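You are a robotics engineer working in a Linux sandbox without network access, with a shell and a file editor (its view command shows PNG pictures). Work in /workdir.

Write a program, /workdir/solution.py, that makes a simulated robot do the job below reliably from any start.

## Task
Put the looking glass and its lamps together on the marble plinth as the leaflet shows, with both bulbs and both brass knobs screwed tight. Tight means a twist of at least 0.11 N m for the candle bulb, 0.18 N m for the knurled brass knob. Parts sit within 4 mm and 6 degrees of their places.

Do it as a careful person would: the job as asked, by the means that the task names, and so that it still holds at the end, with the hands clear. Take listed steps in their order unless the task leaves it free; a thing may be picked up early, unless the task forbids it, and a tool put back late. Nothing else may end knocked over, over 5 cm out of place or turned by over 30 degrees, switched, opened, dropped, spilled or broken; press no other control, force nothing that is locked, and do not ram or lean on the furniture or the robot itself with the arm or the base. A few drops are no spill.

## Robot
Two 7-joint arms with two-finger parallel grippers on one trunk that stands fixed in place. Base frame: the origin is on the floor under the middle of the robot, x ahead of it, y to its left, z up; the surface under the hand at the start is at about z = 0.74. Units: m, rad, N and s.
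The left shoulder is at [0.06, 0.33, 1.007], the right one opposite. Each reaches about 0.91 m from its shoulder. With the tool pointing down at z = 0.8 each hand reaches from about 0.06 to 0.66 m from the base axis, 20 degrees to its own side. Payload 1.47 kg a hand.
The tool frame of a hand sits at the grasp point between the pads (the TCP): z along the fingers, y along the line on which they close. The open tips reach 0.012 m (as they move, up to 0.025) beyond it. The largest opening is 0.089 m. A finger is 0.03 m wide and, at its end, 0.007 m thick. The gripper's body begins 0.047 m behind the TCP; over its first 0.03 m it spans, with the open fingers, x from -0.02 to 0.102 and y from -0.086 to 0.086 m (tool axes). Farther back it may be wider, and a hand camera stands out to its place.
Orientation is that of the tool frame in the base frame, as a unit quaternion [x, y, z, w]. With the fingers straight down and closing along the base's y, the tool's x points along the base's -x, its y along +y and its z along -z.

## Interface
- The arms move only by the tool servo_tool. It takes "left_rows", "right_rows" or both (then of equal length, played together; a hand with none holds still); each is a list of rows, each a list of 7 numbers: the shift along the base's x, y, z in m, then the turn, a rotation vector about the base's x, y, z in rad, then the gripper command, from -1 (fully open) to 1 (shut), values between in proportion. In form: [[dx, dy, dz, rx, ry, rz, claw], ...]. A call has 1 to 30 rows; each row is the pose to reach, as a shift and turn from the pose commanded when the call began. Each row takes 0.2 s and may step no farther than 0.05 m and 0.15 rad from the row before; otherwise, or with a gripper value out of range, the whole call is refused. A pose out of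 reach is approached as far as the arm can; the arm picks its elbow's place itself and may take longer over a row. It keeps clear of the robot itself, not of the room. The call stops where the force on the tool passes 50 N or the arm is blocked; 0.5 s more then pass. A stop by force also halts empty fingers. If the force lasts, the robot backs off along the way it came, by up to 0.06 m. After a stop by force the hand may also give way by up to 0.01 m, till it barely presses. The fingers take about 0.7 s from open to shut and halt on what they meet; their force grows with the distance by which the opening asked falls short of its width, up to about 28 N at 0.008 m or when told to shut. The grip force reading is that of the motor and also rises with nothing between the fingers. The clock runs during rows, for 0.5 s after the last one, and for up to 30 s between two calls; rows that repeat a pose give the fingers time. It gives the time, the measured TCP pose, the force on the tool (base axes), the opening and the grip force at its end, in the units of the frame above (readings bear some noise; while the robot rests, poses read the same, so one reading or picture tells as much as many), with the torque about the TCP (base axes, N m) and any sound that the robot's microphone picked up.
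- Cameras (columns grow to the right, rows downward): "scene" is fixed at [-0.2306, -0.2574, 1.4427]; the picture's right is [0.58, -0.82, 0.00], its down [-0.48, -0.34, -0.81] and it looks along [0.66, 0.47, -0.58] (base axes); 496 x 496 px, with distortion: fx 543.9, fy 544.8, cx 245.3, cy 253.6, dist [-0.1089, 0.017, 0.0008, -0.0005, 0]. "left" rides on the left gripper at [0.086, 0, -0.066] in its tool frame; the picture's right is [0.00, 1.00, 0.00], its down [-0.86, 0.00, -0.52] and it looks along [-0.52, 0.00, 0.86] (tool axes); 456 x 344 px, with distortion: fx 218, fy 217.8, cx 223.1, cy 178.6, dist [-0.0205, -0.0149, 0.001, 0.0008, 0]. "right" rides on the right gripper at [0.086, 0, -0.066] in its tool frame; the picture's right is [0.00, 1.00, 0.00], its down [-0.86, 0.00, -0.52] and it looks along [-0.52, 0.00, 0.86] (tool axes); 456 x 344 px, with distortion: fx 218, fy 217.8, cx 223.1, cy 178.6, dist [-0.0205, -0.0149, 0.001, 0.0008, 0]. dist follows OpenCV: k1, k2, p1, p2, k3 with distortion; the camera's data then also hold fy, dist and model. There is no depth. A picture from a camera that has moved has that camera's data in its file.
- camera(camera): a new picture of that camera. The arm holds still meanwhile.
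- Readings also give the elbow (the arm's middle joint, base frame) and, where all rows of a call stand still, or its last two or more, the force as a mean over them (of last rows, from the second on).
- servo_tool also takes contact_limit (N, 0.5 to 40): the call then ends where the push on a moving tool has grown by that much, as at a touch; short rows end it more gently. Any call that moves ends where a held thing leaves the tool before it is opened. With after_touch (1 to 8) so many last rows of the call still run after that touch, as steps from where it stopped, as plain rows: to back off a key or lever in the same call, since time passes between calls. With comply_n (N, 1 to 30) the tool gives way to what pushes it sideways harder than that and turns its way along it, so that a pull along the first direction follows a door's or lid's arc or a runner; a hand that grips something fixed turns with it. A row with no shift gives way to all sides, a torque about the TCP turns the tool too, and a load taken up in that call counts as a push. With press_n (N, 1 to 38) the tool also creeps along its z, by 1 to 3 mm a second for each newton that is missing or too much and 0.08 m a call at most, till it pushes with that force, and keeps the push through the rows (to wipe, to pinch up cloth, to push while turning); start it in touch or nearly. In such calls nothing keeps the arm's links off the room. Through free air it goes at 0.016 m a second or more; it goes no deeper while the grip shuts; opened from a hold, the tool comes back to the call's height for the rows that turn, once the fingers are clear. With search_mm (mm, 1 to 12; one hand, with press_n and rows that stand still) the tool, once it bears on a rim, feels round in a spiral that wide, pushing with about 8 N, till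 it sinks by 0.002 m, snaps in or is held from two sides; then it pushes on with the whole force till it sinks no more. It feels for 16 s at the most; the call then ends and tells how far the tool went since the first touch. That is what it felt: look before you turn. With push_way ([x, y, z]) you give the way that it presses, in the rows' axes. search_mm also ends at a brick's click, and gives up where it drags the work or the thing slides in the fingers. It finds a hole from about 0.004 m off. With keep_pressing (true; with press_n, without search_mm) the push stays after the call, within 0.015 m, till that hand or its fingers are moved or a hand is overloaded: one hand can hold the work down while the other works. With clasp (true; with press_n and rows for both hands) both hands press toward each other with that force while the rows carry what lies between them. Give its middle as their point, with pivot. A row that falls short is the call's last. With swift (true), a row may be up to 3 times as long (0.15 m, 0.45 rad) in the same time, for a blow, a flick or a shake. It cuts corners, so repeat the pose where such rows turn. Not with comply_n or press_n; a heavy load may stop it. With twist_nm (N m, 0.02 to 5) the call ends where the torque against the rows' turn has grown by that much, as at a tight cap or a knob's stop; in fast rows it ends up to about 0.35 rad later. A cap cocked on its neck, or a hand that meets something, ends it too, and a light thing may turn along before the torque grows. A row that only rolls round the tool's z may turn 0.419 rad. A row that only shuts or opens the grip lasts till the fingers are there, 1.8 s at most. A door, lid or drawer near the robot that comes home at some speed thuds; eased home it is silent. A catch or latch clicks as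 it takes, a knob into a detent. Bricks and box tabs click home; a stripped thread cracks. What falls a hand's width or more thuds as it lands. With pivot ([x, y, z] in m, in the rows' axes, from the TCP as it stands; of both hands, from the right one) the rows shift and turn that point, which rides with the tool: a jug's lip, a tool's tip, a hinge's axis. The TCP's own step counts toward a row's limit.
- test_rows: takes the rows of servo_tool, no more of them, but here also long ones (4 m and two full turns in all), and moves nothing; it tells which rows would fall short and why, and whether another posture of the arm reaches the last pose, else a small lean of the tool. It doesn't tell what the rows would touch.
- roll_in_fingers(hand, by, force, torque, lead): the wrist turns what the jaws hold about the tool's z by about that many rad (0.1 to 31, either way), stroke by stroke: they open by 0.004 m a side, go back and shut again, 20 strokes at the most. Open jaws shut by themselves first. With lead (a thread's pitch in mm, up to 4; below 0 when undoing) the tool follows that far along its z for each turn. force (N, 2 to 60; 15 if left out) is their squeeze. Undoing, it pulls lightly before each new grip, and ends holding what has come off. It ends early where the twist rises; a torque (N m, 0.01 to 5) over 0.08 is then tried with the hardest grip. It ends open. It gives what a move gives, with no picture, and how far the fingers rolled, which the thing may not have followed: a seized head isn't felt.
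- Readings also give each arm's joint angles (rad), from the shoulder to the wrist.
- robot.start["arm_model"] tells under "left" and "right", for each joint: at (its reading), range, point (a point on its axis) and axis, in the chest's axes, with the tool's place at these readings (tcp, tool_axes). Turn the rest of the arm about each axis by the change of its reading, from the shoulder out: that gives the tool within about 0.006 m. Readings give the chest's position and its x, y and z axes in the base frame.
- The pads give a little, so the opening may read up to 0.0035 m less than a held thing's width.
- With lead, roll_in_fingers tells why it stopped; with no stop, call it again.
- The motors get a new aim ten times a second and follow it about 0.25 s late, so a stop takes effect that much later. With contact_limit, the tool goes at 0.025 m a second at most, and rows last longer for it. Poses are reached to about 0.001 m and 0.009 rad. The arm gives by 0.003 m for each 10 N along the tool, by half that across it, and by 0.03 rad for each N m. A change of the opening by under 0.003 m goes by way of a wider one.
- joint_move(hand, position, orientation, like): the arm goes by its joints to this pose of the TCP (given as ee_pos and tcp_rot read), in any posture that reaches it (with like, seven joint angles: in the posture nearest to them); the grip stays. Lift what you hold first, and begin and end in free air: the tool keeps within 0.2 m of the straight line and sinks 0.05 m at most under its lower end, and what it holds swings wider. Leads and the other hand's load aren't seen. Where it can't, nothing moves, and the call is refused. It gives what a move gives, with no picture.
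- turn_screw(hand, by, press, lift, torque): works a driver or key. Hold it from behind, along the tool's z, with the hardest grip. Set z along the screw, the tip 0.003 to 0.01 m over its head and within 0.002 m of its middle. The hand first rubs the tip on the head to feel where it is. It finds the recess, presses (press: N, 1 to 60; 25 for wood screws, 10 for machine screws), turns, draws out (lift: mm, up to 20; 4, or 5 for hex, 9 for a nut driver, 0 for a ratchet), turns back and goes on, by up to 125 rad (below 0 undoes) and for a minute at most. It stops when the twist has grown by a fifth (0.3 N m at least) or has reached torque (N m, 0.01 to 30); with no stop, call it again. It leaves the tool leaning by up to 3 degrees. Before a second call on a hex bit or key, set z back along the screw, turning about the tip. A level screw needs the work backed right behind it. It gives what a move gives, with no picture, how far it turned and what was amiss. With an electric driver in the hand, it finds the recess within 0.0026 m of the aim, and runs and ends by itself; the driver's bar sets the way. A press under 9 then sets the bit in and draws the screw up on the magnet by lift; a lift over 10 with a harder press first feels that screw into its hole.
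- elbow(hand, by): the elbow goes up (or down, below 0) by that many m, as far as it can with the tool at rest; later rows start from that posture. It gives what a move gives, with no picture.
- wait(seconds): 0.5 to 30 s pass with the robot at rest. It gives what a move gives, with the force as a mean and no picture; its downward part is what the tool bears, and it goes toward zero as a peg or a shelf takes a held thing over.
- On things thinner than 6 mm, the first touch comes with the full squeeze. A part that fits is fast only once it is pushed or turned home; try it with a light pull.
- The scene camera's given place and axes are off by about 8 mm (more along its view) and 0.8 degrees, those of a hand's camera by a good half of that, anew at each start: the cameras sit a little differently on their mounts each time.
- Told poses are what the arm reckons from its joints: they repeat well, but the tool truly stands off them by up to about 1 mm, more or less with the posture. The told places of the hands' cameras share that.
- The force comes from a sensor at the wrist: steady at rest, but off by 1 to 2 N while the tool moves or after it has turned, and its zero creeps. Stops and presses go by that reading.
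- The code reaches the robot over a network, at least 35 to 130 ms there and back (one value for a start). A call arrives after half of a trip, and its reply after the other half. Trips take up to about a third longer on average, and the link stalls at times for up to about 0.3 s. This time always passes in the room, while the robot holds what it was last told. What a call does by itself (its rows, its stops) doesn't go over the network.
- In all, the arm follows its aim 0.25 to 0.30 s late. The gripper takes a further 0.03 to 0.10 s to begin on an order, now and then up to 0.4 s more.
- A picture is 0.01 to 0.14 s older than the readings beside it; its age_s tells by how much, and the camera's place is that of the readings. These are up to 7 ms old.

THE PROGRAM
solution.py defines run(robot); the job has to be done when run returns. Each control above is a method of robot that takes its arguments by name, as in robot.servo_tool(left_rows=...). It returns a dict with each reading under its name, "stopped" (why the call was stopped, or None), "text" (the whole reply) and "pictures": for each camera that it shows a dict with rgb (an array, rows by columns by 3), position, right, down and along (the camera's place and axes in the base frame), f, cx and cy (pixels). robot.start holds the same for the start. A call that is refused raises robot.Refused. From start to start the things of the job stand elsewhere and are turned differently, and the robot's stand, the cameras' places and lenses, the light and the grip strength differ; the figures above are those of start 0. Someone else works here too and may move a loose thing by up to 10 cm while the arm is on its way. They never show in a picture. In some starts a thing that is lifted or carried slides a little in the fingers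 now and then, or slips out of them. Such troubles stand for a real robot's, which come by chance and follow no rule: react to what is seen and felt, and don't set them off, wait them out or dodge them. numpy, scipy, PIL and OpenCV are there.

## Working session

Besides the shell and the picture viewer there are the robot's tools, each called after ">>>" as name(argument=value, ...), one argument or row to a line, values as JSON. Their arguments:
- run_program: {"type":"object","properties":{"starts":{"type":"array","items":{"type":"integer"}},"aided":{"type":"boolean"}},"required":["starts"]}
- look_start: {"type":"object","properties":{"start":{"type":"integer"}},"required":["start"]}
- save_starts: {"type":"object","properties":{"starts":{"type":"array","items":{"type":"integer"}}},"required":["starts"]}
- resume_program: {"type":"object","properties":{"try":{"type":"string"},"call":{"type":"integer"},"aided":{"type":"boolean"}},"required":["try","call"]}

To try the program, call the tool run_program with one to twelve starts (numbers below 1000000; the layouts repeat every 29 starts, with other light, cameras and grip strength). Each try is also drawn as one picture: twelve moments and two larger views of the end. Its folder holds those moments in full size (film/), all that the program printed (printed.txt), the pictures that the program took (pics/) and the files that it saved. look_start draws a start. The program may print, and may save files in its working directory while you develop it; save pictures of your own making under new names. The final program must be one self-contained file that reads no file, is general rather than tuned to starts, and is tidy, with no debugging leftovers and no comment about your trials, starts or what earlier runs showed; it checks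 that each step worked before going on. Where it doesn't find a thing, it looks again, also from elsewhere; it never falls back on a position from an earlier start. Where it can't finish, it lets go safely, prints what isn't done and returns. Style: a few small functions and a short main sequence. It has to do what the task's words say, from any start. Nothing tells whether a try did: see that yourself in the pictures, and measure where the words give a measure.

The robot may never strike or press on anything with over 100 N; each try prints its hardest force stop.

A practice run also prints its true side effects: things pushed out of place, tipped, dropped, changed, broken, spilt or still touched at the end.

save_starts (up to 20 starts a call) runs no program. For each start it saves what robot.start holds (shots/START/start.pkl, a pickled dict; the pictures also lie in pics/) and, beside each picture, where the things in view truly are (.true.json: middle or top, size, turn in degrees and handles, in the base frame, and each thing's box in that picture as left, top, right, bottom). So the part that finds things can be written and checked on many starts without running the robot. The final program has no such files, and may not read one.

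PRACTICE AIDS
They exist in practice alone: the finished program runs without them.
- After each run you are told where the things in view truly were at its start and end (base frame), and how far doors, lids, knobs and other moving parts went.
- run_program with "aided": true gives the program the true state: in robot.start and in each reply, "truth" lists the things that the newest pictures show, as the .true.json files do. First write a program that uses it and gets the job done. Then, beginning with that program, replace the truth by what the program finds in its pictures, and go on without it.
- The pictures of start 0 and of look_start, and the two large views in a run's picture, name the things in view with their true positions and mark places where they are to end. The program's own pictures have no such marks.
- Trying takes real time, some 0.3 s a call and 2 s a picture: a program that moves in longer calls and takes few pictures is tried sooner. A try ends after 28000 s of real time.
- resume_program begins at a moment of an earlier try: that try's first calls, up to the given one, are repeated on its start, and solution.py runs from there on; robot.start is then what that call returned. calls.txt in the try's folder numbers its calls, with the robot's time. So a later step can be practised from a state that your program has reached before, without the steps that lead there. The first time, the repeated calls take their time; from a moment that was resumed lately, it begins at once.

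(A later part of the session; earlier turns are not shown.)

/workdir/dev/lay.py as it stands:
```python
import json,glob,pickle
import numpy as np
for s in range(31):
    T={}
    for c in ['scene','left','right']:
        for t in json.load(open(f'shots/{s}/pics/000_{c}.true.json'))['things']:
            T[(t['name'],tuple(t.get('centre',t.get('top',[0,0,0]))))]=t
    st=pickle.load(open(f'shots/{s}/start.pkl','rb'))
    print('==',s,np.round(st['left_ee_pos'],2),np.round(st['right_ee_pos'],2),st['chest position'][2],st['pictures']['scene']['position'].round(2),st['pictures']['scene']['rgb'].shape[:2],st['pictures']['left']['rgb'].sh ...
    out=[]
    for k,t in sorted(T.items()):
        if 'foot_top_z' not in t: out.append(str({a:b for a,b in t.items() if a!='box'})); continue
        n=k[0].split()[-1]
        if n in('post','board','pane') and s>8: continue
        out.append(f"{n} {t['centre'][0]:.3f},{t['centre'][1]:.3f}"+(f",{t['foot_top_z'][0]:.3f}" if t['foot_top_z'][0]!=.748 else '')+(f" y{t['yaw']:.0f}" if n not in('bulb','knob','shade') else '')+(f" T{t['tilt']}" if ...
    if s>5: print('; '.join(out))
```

```bash
cd /workdir; ls runs/003_start0 runs/003_start0/pics | head -80; head -c 6500 runs/003_start0/printed.txt | cut -c1-400; head -5 runs/003_start0/calls.txt
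cat > dev/mont.py <<'E'
import sys,glob
from PIL import Image,ImageDraw
def mont(files,out,cols=3,scale=1.4,flip=False):
    ims=[Image.open(f).convert('RGB') for f in files]
    w=int(max(i.width for i in ims)*scale);h=int(max(i.height for i in ims)*scale)
    M=Image.new('RGB',(cols*w,-(-len(ims)//cols)*h))
    for k,(f,im) in enumerate(zip(files,ims)):
        im=im.resize((int(im.width*scale),int(im.height*scale)),Image.LANCZOS)
        if flip: im=im.rotate(180)
        ImageDraw.Draw(im).text((3,3),f.split('/')[-1],fill='yellow'); M.paste(im,(k%cols*w,k//cols*h))
    M.save(out,quality=90)
if __name__=='__main__':
    mont(sys.argv[5:],sys.argv[1],int(sys.argv[2]),float(sys.argv[3]),int(sys.argv[4]))
E
python dev/mont.py v/a.jpg 2 2 1 $(ls runs/003_start0/pics/*right.png | sed -n 2,5p)
```

```text
runs/003_start0:
calls.txt
film
film.png
pics
printed.txt
solution.py

runs/003_start0/pics:
000_left.json
000_left.png
000_right.json
000_right.png
000_scene.json
000_scene.png
002_right.json
002_right.png
004_right.json
004_right.png
007_right.json
007_right.png
009_right.json
009_right.png
011_right.json
011_right.png
014_right.json
014_right.png
019_right.json
019_right.png
022_left.json
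022_left.png
025_left.json
025_left.png
027_left.json
027_left.png
030_left.json
030_left.png
032_left.json
032_left.png
034_left.json
034_left.png
036_left.json
036_left.png
039_left.json
039_left.png
041_left.json
041_left.png
043_left.json
043_left.png
/workdir/runs/003_start0 ['Refused', 'start']
[{'name': 'frosted lamp shade', 'centre': [0.326, 0.123, 0.805], 'size': [0.054, 0.054, 0.115], 'yaw': -113.0, 'tilt': 0, 'foot_top_z': [0.748, 0.863]}, {'name': 'grooved post', 'centre': [0.375, 0.568, 0.758], 'size': [0.02, 0.02, 0.2], 'yaw': -90.0, 'tilt': 90, 'foot_top_z': [0.748, 0.768]}, {'name': 'frosted lamp shade', 'centre': [0.413, 0.0, 0.805], 'size': [0.054, 0.054, 0.115], 'yaw': 95.0,
right go [0.56 0.12 0.99] err [ 0.0003 -0.0003  0.0013] 0.0057 None [0.684, 0.476, 0.178, 1.449, -0.49, 0.976, -2.086] []
real 1.9980297088623047 0.5887224674224854
t: 2.4
left_ee_pos: [0.2532, 0.6807, 1.0849]
left_tcp_rot: [0.0, 1.0, 0.0, 0.0]
left_force: [0.3, -0.2, -0.3]
left_moment: [0.03, 0.04, 0.0]
left_gripper_width: 0.0889
left_finger_force: 0.0
left_joint angles: [-1.621, -0.3, 0.466, 1.974, 0.134, 1.438, 1.951]
left_elbow: [0.086, 0.2889, 1.3011]
right_ee_pos: [0.5603, 0.1197, 0.9913]
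right_tcp_rot: [-0.002, 0.976, -0.002, 0.216]
right_force: [0.4, -0.3, 0.1]
right_moment: [0.04, 0.07, 0.03]
right_gripper_width: 0.0889
right_finger_force: 0.1
right_joint angles: [0.684, 0.476, 0.178, 1.449, -0.49, 0.976, -2.086]
right_elbow: [0.1941, -0.209, 1.244]
right joints allow a turn about the tool's z of: [5.76, -1.047]
chest position: [-0.0001, 0.0, 1.0069]
chest axes: [[1.0, 0.0, 0.0], [0.0, 1.0, 0.0], [0.0, 0.0, 1.0]]
taken
['stopped', 'text', 'taken', 'truth', 'pictures']
right go [0.62 0.12 1.  ] err [-0.0005  0.0003 -0.0014] 0.009 None [0.648, 0.644, 0.173, 1.178, -0.466, 1.044, -2.187] []
real 1.3228425979614258 0.5098309516906738
right go [0.62 0.27 1.  ] err [-0.0016 -0.0778  0.0013] 0.0084 None [0.826, 1.103, 0.133, 0.37, -0.459, 1.388, -2.25] []
real 1.023521900177002 0.7429072856903076
right go [0.59 0.2  0.9 ] err [ 0.0003 -0.0006 -0.002 ] 0.0012 None [0.791, 1.054, 0.134, 0.691, -0.33, 1.241, -2.21] []
real 1.1550405025482178 0.5262763500213623
right go [0.5  0.09 0.92] err [-0.0004  0.0003 -0.0003] 0.0045 None [0.557, 0.524, 0.269, 1.485, -0.148, 1.155, -2.292] []
real 1.5956571102142334 0.5399255752563477
right go [0.5  0.11 0.84] err [0.0008 0.0007 0.0006] 0.006 None [0.583, 0.661, 0.264, 1.501, -0.185, 1.004, -2.25] []
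real 0.9636878967285156 0.8002440929412842
right go [0.5  0.11 0.95] err [-0.0004 -0.0015 -0.0003] 0.0049 None [0.574, 0.56, 0.295, 1.346, -0.164, 1.264, -2.265] []
right go [ 0.45 -0.11  0.95] err [ 0.0006  0.0006 -0.0005] 0.0045 None [0.271, -0.051, 0.237, 2.15, 0.019, 1.042, -2.642] []
right go [ 0.45 -0.11  0.82] err [ 0.0004 -0.0001  0.0004] 0.0049 None [0.278, 0.164, 0.236, 2.313, -0.066, 0.667, -2.576] []
real 1.7064812183380127 0.8182353973388672
right go [ 0.35 -0.3   1.  ] err [-0.001  -0.0003  0.0001] 0.0066 None [0.241, -0.661, -0.112, 2.52, -0.07, 1.274, -2.967] []
left go [0.4  0.53 0.95] err [-0.0002 -0.0006  0.0002] 0.002 None [-1.443, -0.358, 0.843, 2.327, 0.298, 1.08, 2.363] []
real 1.590282678604126 0.6197333335876465
left go [0.46 0.53 0.81] err [0.     0.0004 0.0001] 0.0028 None [-1.377, 0.302, 0.911, 2.306, -0.38, 0.686, 2.953] []
real 1.2968626022338867 0.780083179473877
left go [0.28 0.53 0.81] err [0.0001 0.0004 0.0004] 0.0102 None [-1.468, -0.379, 0.819, 2.833, 0.485, 0.621, 2.053] []
real 1.4109866619110107 0.5403990745544434
left go [0.3  0.54 0.81] err [ 0.0003  0.0002 -0.0003] 0.0032 None [-1.269, -0.227, 0.59, 2.766, 0.227, 0.579, 0.691] []
real 2.3998124599456787 0.8427071571350098
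left go [0.42 0.54 0.81] err [-0.0004  0.     -0.0007] 0.0047 None [-1.227, 0.134, 0.691, 2.428, -0.154, 0.62, 1.159] []
real 0.9549362659454346 0.5314786434173584
left go [0.42 0.54 0.95] err [ 0.0001 -0.0007  0.0006] 0.0085 None [-1.267, -0.215, 0.705, 2.265, 0.157, 1.038, 0.922] []
real 1.155888319015503 1.0377459526062012
left go [0.535 0.54  0.95 ] err [ 0.0004  0.0004 -0.0008] 0.008 None [-1.134, 0.253, 0.785, 1.861, -0.201, 1.112, 1.292] []
real 1.00468111038208 0.6043260097503662
left go [0.46 0.3  0.95] err [-0.0008  0.0003  0.0006] 0.006 None [-1.014, -0.41, 0.995, 2.3, 0.38, 1.101, 2.908] []
real 2.198259115219116 0.7708971500396729
left go [0.5  0.3  0.84] err [ 0.0001 -0.0011  0.0002] 0.006 None [-1.759, -0.428, 1.798, 2.293, 0.576, 0.834, 2.784] []
real 1.152543067932129 0.6173858642578125
left go [0.38 0.28 0.82] err [ 0.      0.001  -0.0004] 0.0072 None [-1.005, -0.553, 1.237, 2.705, 0.771, 0.791, 2.73] []
real 1.0408833026885986 0.5140078067779541
1 2.4 s servo_tool
2 2.5 s camera
3 4.3 s servo_tool
4 4.4 s camera
5 5.6 s servo_tool
```

View /workdir/v/a.jpg

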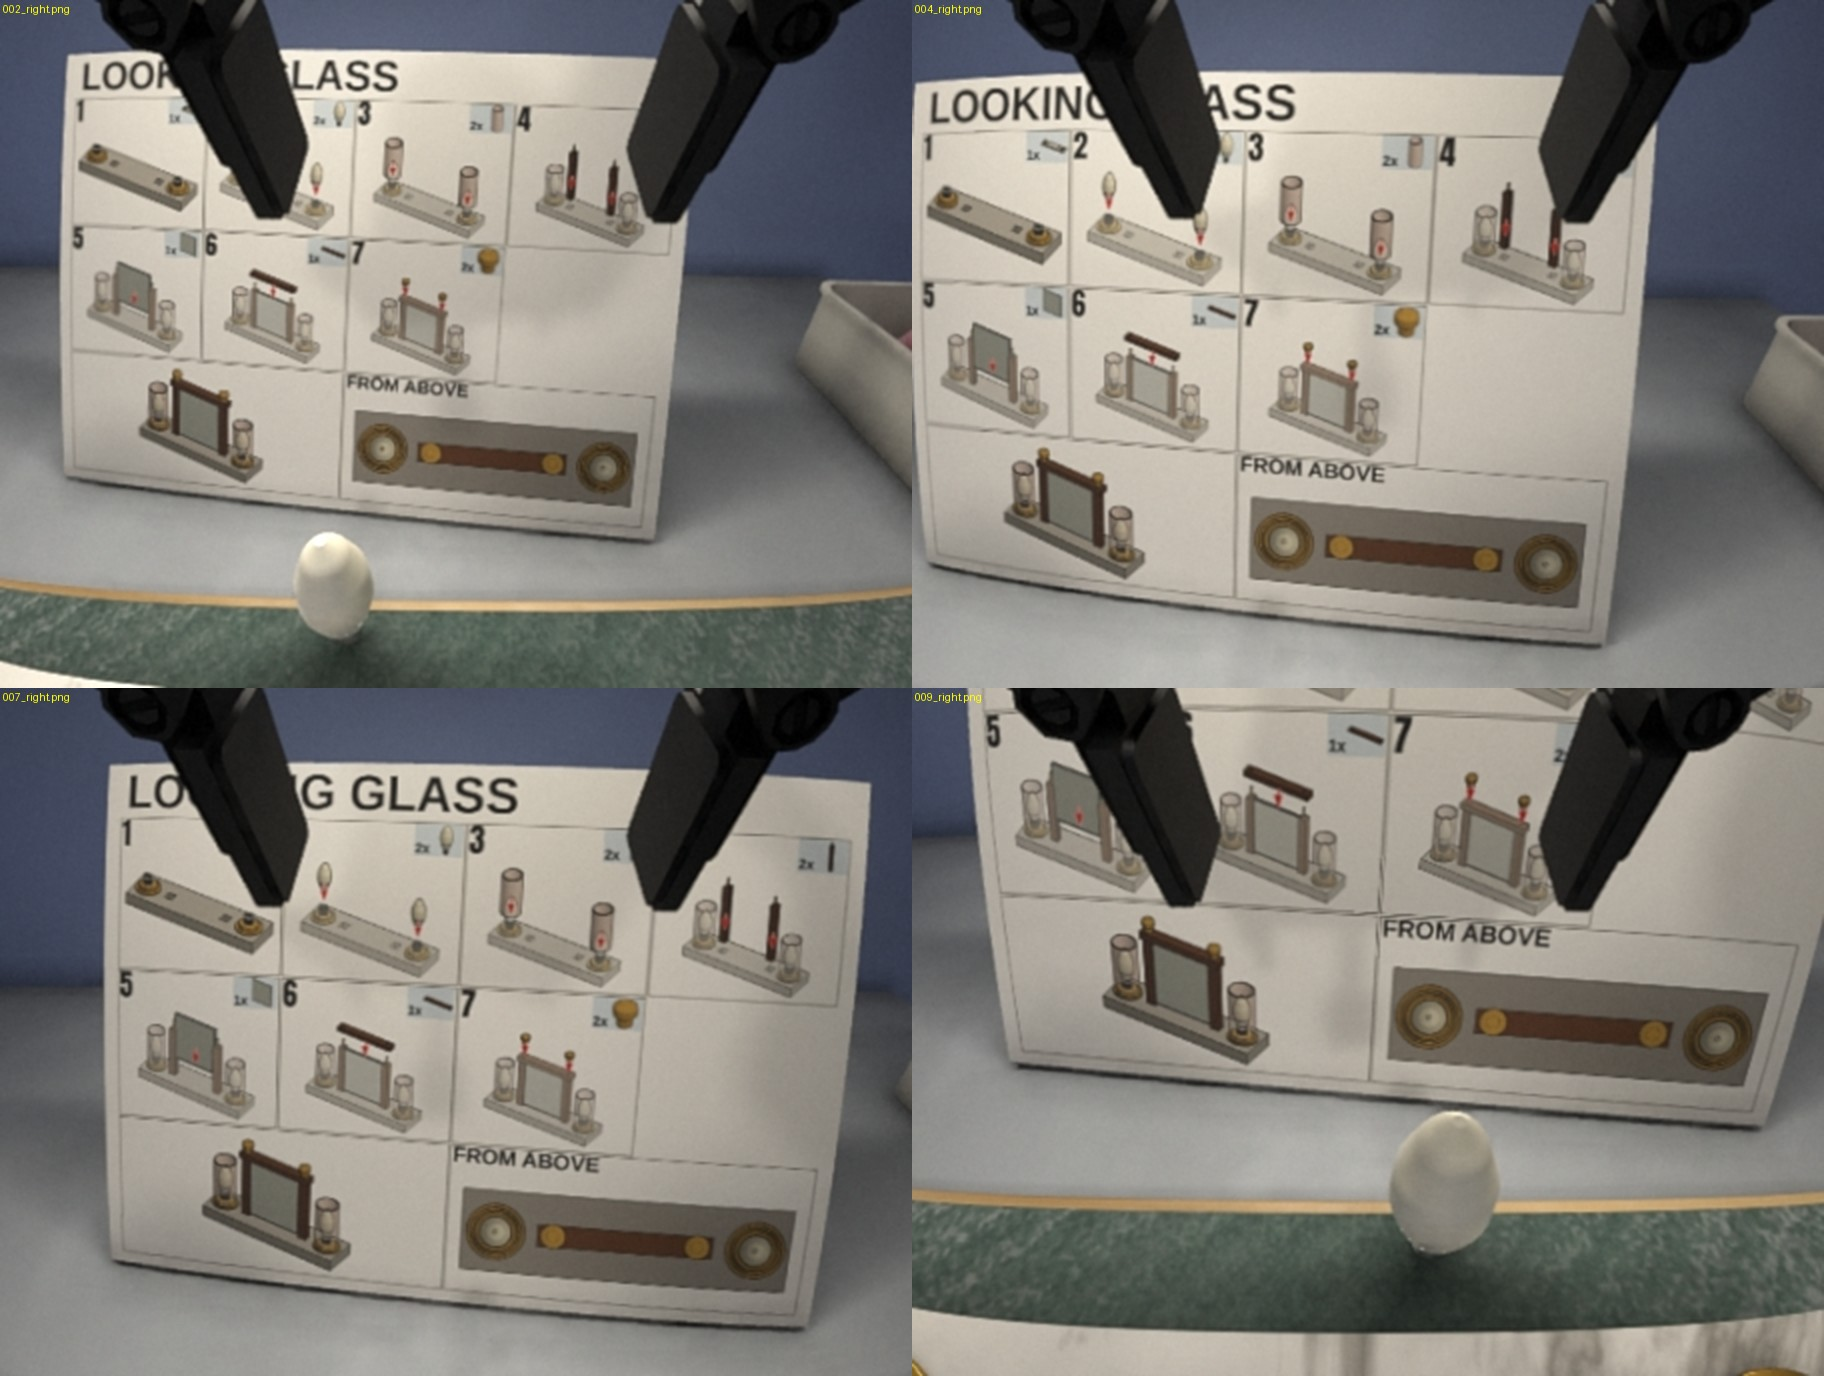

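```bash
cd /workdir; P=runs/003_start0/pics; python dev/mont.py v/a.jpg 2 2 1 $P/014_right.png $P/019_right.png $P/025_left.png $P/027_left.png;  python dev/mont.py v/b.jpg 2 2 1 $P/030_left.png $P/032_left.png $P/036_left.png $P/043_left.png
```

```text
(no output)
```

View /workdir/v/a.jpg

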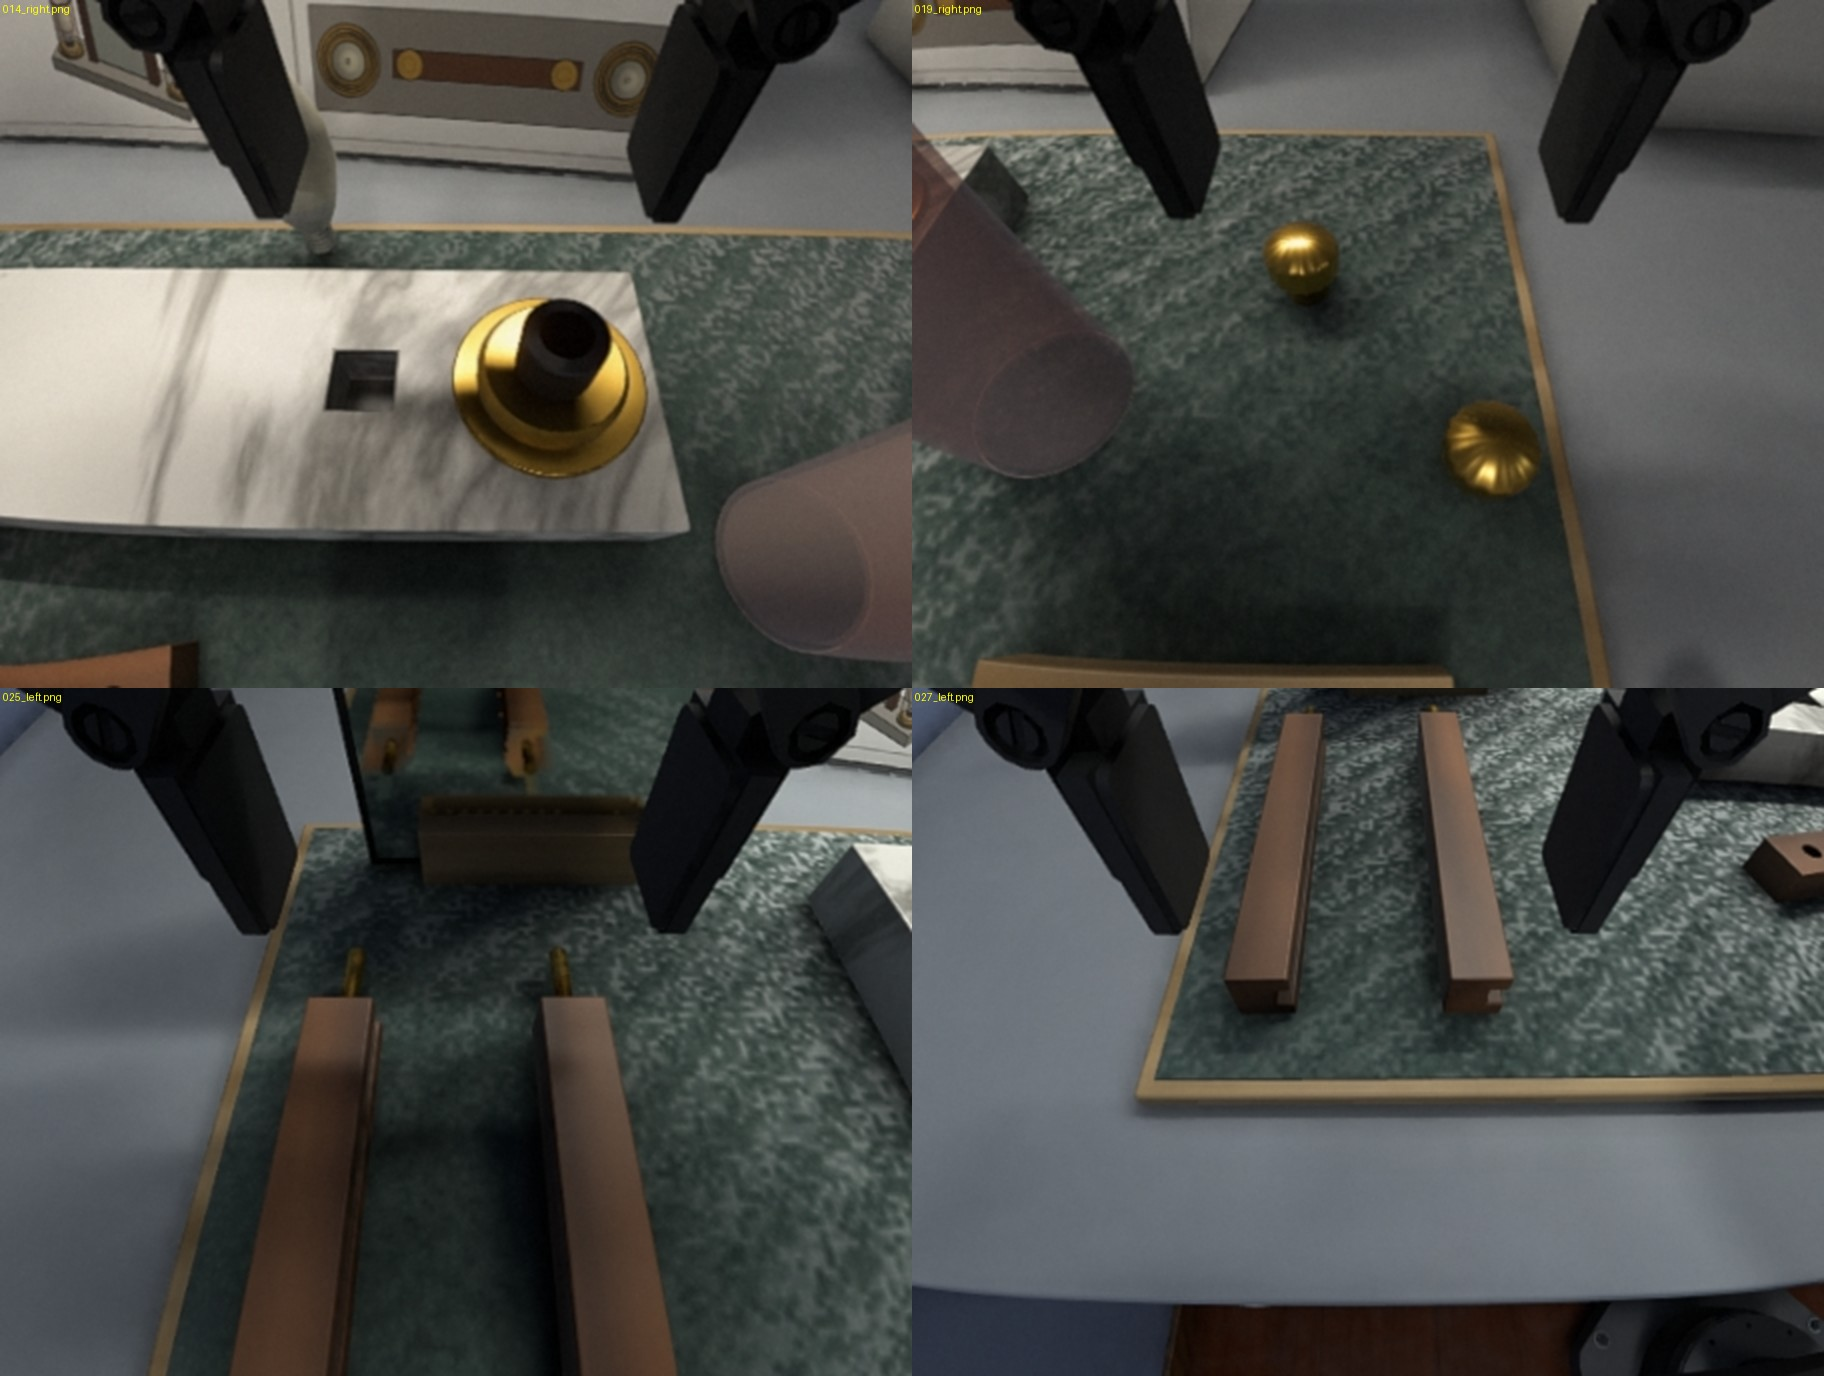

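View /workdir/v/b.jpg

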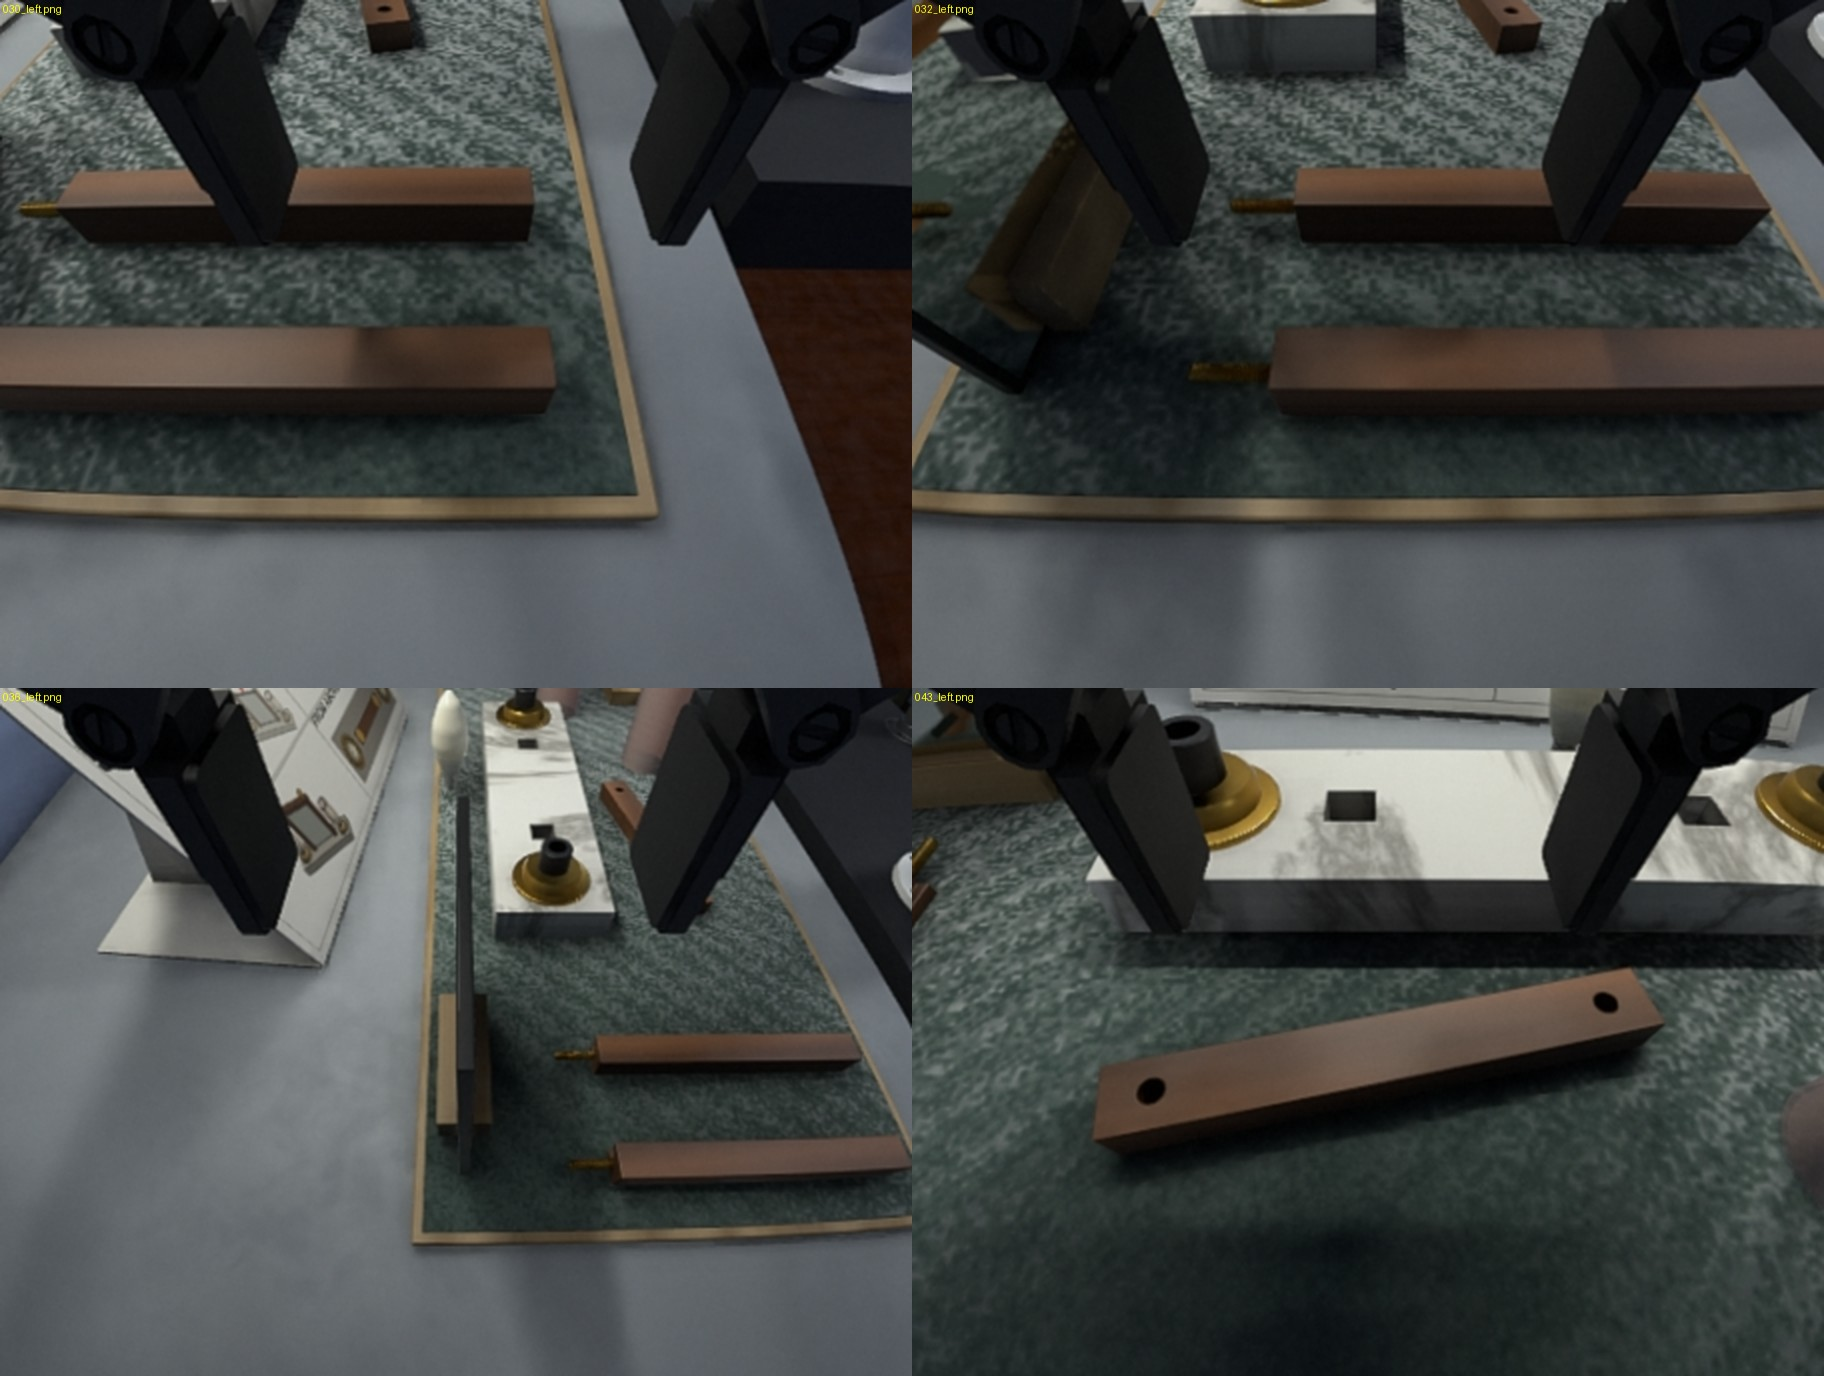

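```bash
cd /workdir; cat > dev/t1.py <<'E'
import pickle,numpy as np
from scipy.spatial.transform import Rotation as Rot
np.set_printoptions(precision=4,suppress=True,linewidth=200)
for s in [0,1,2,3,4,29,30]:
    st=pickle.load(open(f'shots/{s}/start.pkl','rb'))
    for h in ['left','right']:
        p=st['pictures'][h]; R=Rot.from_quat(st[h+'_tcp_rot']).as_matrix()
        m=st['arm_model'][h]
        print(s,h,R.T@(p['position']-st[h+'_ee_pos']),R.T@p['along'],p['f'],p['fy'],p['cx'],p['cy'],p['dist'],np.array(m['tcp'])+st['chest position']-st[h+'_ee_pos'],m['point'][0])
E
python dev/t1.py; python -c "
import cv2,scipy,numpy;print(cv2.__version__,scipy.__version__,numpy.__version__,hasattr(cv2,'SIFT_create'))
import importlib
for m in ['matplotlib','sklearn','torch','numba']:
    print(m, importlib.util.find_spec(m) is not None)"; free -g; python dev/mont.py v/a.jpg 4 1.05 1 $(for s in 1 3 5 6 9 18 21 25 27 13 28 12; do echo shots/$s/pics/000_right.png; done)
```

```text
0 left [ 0.0869  0.0015 -0.0658] [-0.5162  0.      0.8565] 218.0 217.8 223.1 178.6 [-0.0205 -0.0149  0.001   0.0008  0.    ] [-0.0001  0.0001 -0.0002] [0.06, 0.33, 0.0]
0 right [ 0.0869  0.0006 -0.0674] [-0.5161 -0.0001  0.8565] 218.0 217.8 223.1 178.6 [-0.0205 -0.0149  0.001   0.0008  0.    ] [-0.0001  0.      0.    ] [0.06, -0.33, 0.0]
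1 left [ 0.0854 -0.0004 -0.066 ] [-0.5174  0.0009  0.8558] 218.0 217.8 223.1 178.6 [-0.0205 -0.0149  0.001   0.0008  0.    ] [-0.0003 -0.0002 -0.0002] [0.06, 0.33, 0.0]
1 right [ 0.0858  0.0002 -0.0673] [-0.5171  0.0013  0.8559] 218.0 217.8 223.1 178.6 [-0.0205 -0.0149  0.001   0.0008  0.    ] [-0.0003  0.     -0.0001] [0.06, -0.33, 0.0]
2 left [ 0.0861 -0.0015 -0.066 ] [-0.5163 -0.0006  0.8564] 218.0 217.8 223.1 178.6 [-0.0205 -0.0149  0.001   0.0008  0.    ] [-0.0001 -0.0003  0.0002] [0.06, 0.33, 0.0]
2 right [ 0.0858 -0.0007 -0.0675] [-0.5156 -0.0017  0.8568] 218.0 217.8 223.1 178.6 [-0.0205 -0.0149  0.001   0.0008  0.    ] [-0.0002 -0.0003  0.0001] [0.06, -0.33, 0.0]
3 left [ 0.0881 -0.0006 -0.0659] [-0.5183  0.0004  0.8552] 218.0 217.8 223.1 178.6 [-0.0205 -0.0149  0.001   0.0008  0.    ] [ 0.0001 -0.0001  0.0001] [0.06, 0.33, 0.0]
3 right [ 0.0873 -0.0005 -0.0674] [-0.5184  0.0003  0.8552] 218.0 217.8 223.1 178.6 [-0.0205 -0.0149  0.001   0.0008  0.    ] [ 0.0001 -0.0001  0.0003] [0.06, -0.33, 0.0]
4 left [ 0.0871  0.0008 -0.0661] [-0.5179 -0.0012  0.8554] 218.0 217.8 223.1 178.6 [-0.0205 -0.0149  0.001   0.0008  0.    ] [ 0.0001 -0.0003  0.0002] [0.06, 0.33, 0.0]
4 right [ 0.0872  0.0004 -0.067 ] [-0.5178 -0.0017  0.8555] 218.0 217.8 223.1 178.6 [-0.0205 -0.0149  0.001   0.0008  0.    ] [-0.0002 -0.0002  0.    ] [0.06, -0.33, 0.0]
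29 left [ 0.0853 -0.0003 -0.066 ] [-0.5184  0.0002  0.8552] 218.0 217.8 223.1 178.6 [-0.0205 -0.0149  0.001   0.0008  0.    ] [ 0.     -0.0001  0.0002] [0.06, 0.33, 0.0]
29 right [ 0.0859  0.0002 -0.067 ] [-0.5173  0.0011  0.8558] 218.0 217.8 223.1 178.6 [-0.0205 -0.0149  0.001   0.0008  0.    ] [0.0001 0.0002 0.0003] [0.06, -0.33, 0.0]
30 left [ 0.088   0.0001 -0.0656] [-0.5187  0.0009  0.8549] 218.0 217.8 223.1 178.6 [-0.0205 -0.0149  0.001   0.0008  0.    ] [ 0.0001 -0.0002 -0.0001] [0.06, 0.33, 0.0]
30 right [ 0.0872 -0.0004 -0.0674] [-0.5176  0.0007  0.8557] 218.0 217.8 223.1 178.6 [-0.0205 -0.0149  0.001   0.0008  0.    ] [-0.0001 -0.0001  0.0001] [0.06, -0.33, 0.0]
4.12.0 1.16.1 2.3.5 True
matplotlib False
sklearn False
torch False
numba False
               total        used        free      shared  buff/cache   available
Mem:               3           0           3           0           0           3
Swap:              0           0           0
```

View /workdir/v/a.jpg

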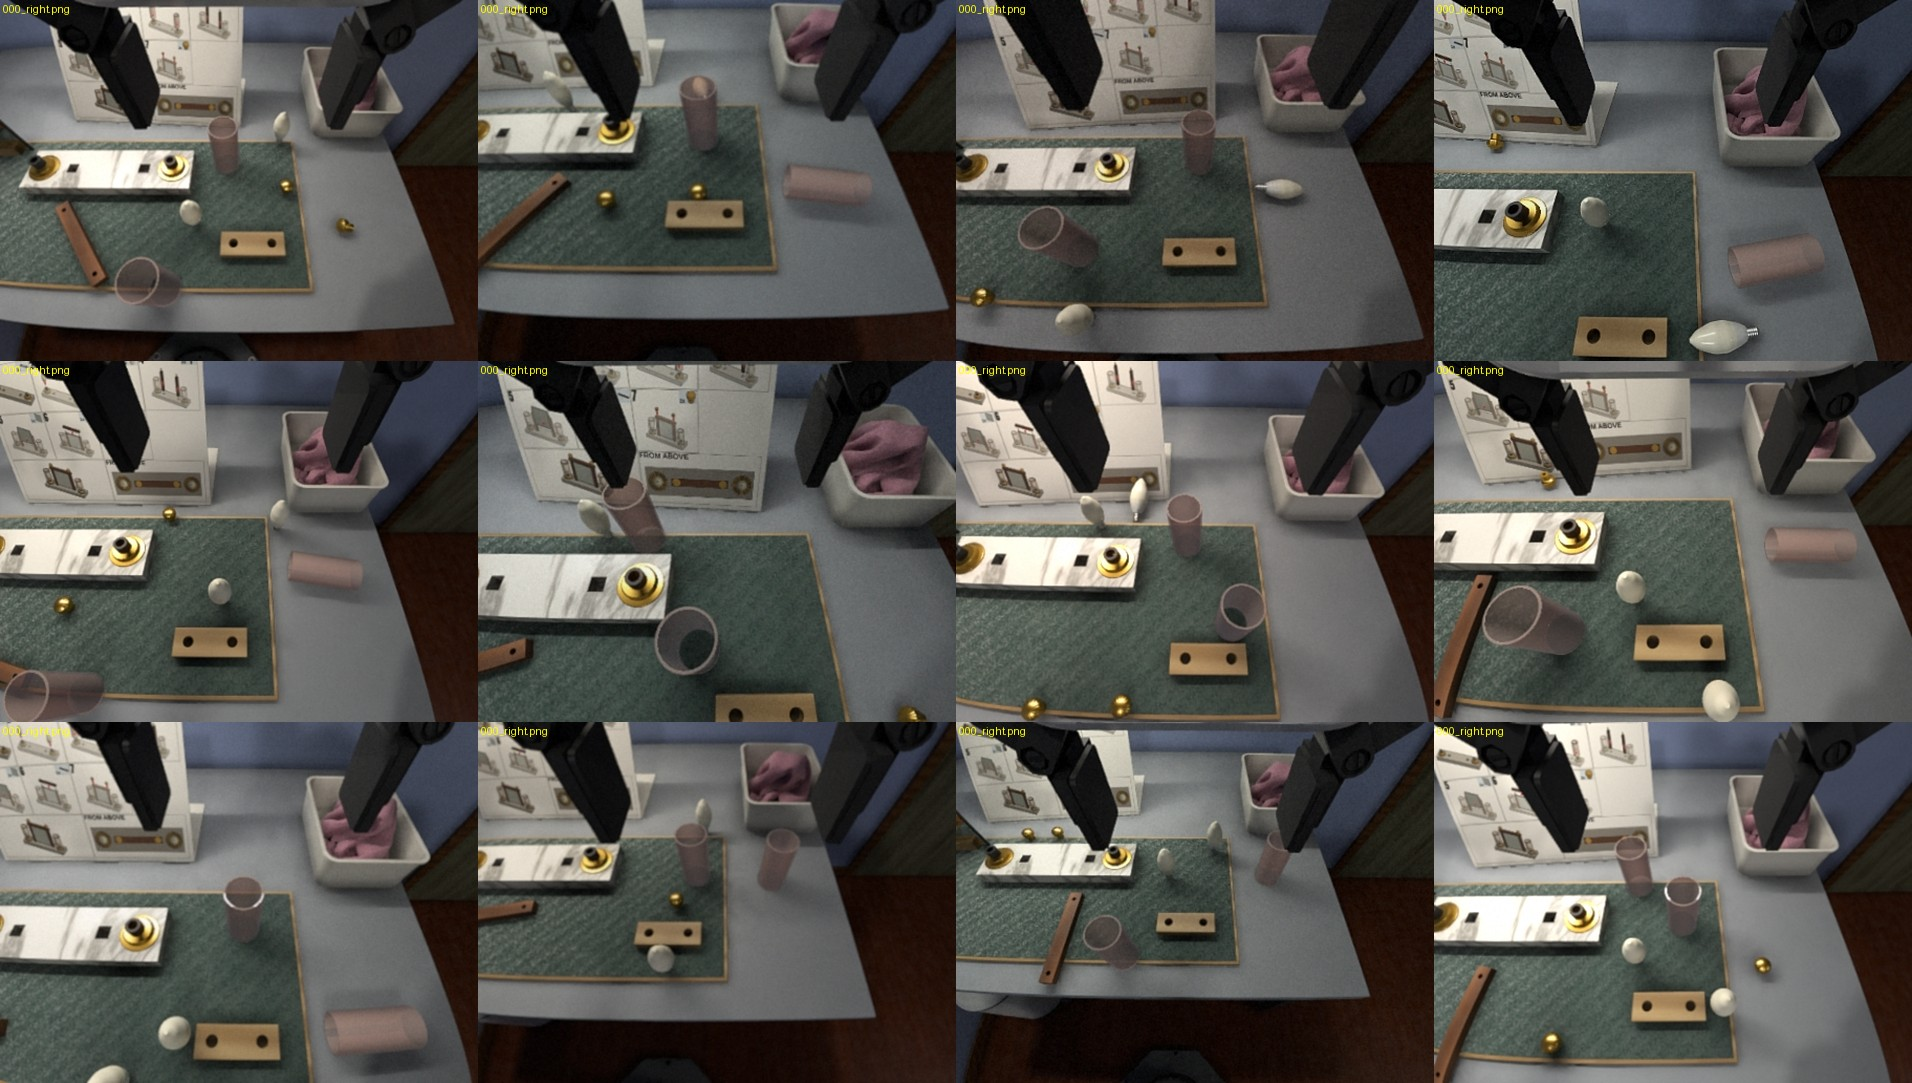

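```bash
cd /workdir
cat > dev/lib1.py <<'E'
import numpy as np, cv2, pickle, time
from scipy.spatial.transform import Rotation as Rot
np.set_printoptions(precision=4,suppress=True,linewidth=200)
def rot(axis, deg): return Rot.from_euler(axis, deg, degrees=True).as_matrix()
NAT = np.diag([1., -1., -1.])
def pose(p, R=np.eye(3)):
    T=np.eye(4); T[:3,:3]=R; T[:3,3]=p; return T
def rv(R): return Rot.from_matrix(R).as_rotvec()
def Rv(w): return cv2.Rodrigues(np.asarray(w,float))[0]
class Kin:
    def __init__(s, start, h):
        m=start['arm_model'][h]; c=np.array(start['chest position'])
        s.q0=np.array(m['at']); s.lim=np.array(m['range']); s.pt=np.array(m['point'])+c
        s.ax=np.array(m['axis']); s.ax/=np.linalg.norm(s.ax,axis=1)[:,None]
        s.T0=pose(np.array(m['tcp'])+c, Rot.from_matrix(np.array(m['tool_axes']).T).as_matrix())
    def fk(s,q):
        R=np.eye(3); t=np.zeros(3); A=[];P=[]
        for a,p,d in zip(s.ax,s.pt,q-s.q0):
            A.append(R@a); P.append(R@p+t)
            Q=Rv(a*d); t=t+R@(p-Q@p); R=R@Q
        T=pose(t,R)@s.T0; A=np.array(A)
        return T, np.vstack([np.cross(A,T[:3,3]-P).T,A.T]), np.array(P)
    def ik(s,T,q=None):
        d=T[:3,3]-0.24*T[:3,2]-s.pt[0]
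        if q is None: q=np.array([np.arctan2(d[1],d[0])*s.ax[0,2],0,0,1.9,0,1.2,0])
        q=q.copy()
        F=s.fk(q); q[6]+=rv(T[:3,:3]@F[0][:3,:3].T)@F[1][3:,6]
        for i in range(60):
            F,J,_=s.fk(q); e=np.r_[T[:3,3]-F[:3,3],0.3*rv(T[:3,:3]@F[:3,:3].T)]
            if np.linalg.norm(e)<2e-4: break
            J[3:]*=0.3; J[:,2]=0
            dq=J.T@np.linalg.solve(J@J.T+1e-4*np.eye(6),e); q+=dq/max(1,abs(dq).max()/0.4)
            q[6]=(q[6]+np.pi)%(2*np.pi)-np.pi; q[:6]=np.clip(q[:6],*s.lim[:6].T)
        return q, np.linalg.norm(e)
class Arm:
    def __init__(s, robot, h):
        s.r=robot; s.h=h; s.last=robot.start; s.claw=-1.
        st=robot.start if 'arm_model' in robot.start else pickle.load(open('/workdir/shots/0/start.pkl','rb'))
        s.k=Kin(st,h)
        if s.last[h+'_finger_force']>2: s.claw=1.
    @property
    def T(s): return pose(s.last[s.h+'_ee_pos'], Rot.from_quat(s.last[s.h+'_tcp_rot']).as_matrix())
    @property
    def q(s): return np.array(s.last[s.h+'_joint angles'])
    def call(s,name,**kw):
        s.last=getattr(s.r,name)(**kw); return s.last
    def say(s,tag=''):
        l=s.last;h=s.h
        extra=[x for x in l['text'].split('\n') if not x.startswith(('t:','left_','right_','chest')) and 'joints allow' not in x]
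        print(tag,h,'t',l['t'],'p',l[h+'_ee_pos'],'F',l[h+'_force'],'M',l[h+'_moment'],'w',l[h+'_gripper_width'],'ff',l[h+'_finger_force'],'q',np.round(s.q,2),l['stopped'],extra)
    def jump(s,T):
        q,e=s.k.ik(T)
        s.call('joint_move',hand=s.h,position=T[:3,3].tolist(),orientation=Rot.from_matrix(T[:3,:3]).as_quat().tolist(),like=q.tolist())
    def rows(s,Ts,step=0.045,turn=0.14):
        T0=s.T; A=T0; out=[]
        for B in Ts:
            d=B[:3,3]-A[:3,3]; w=rv(B[:3,:3]@A[:3,:3].T)
            n=int(max(np.linalg.norm(d)/step,np.linalg.norm(w)/turn))+1
            out+=[pose(A[:3,3]+d*f,Rv(w*f)@A[:3,:3]) for f in np.arange(1,n+1)/n]; A=B
        return out
    def go(s,*Ts,step=0.045,turn=0.14,**kw):
        P=s.rows(Ts,step,turn)
        for i in range(0,len(P),20):
            T0=s.T
            s.call('servo_tool',**{s.h+'_rows':[[*map(float,np.r_[B[:3,3]-T0[:3,3],rv(B[:3,:3]@T0[:3,:3].T)]),s.claw] for B in P[i:i+20]]},**kw)
            if s.last['stopped']: break
    def still(s,n=1,**kw):
        s.call('servo_tool',**{s.h+'_rows':[[0.]*6+[s.claw]]*n},**kw)
    def grip(s,w):
        s.claw=float(np.clip(1-2*w/0.0889,-1,1)); s.still()
    def shot(s): return s.r.camera(camera=s.h)
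def up(T,d): return pose([0,0,d])@T
E
cat dev/lib1.py > solution.py; cat >> solution.py <<'E'
def run(robot):
    L,R=Arm(robot,'left'),Arm(robot,'right')
    log=[]
    def shot(a,p,yaw,tilt):
        T=pose(p,rot('z',yaw)@rot('y',-tilt)@NAT)
        t=time.time()
        try: a.jump(T)
        except robot.Refused as e: print('refused',p,yaw,tilt,e); return
        a.say(f'{time.time()-t:.1f}')
        c=a.shot(); log.append(dict(hand=a.h,pic=c['pictures'][a.h],T=a.T,q=a.q,w=a.last[a.h+'_gripper_width'],truth=c.get('truth')))
    R.go(pose([0.3,-0.3,1.1],R.T[:3,:3])); R.jump(pose([0.25,-0.5,1.1],NAT))
    shot(L,[0.38,0.2,1.0],170,0)
    shot(L,[0.40,0.3,0.97],90,0)
    shot(L,[0.40,0.1,0.97],-90,0)
    for p in [(0.36,0.1),(0.36,0.3),(0.36,0.52),(0.58,0.5),(0.58,0.32),(0.58,0.14)]:
        shot(L,[*p,1.05],0,25)
    L.jump(pose([0.25,0.55,1.1],NAT))
    for p in [(0.36,-0.33),(0.58,-0.32),(0.58,-0.16),(0.58,0.0),(0.36,0.03),(0.36,-0.15)]:
        shot(R,[*p,1.05],0,25)
    shot(R,[0.40,0.05,0.97],90,0)
    shot(R,[0.40,-0.15,0.97],-90,0)
    shot(R,[0.38,-0.05,1.0],-135,0)
    pickle.dump(dict(log=log,start=robot.start),open('survey.pkl','wb'))
E
```

```text
(no output)
```

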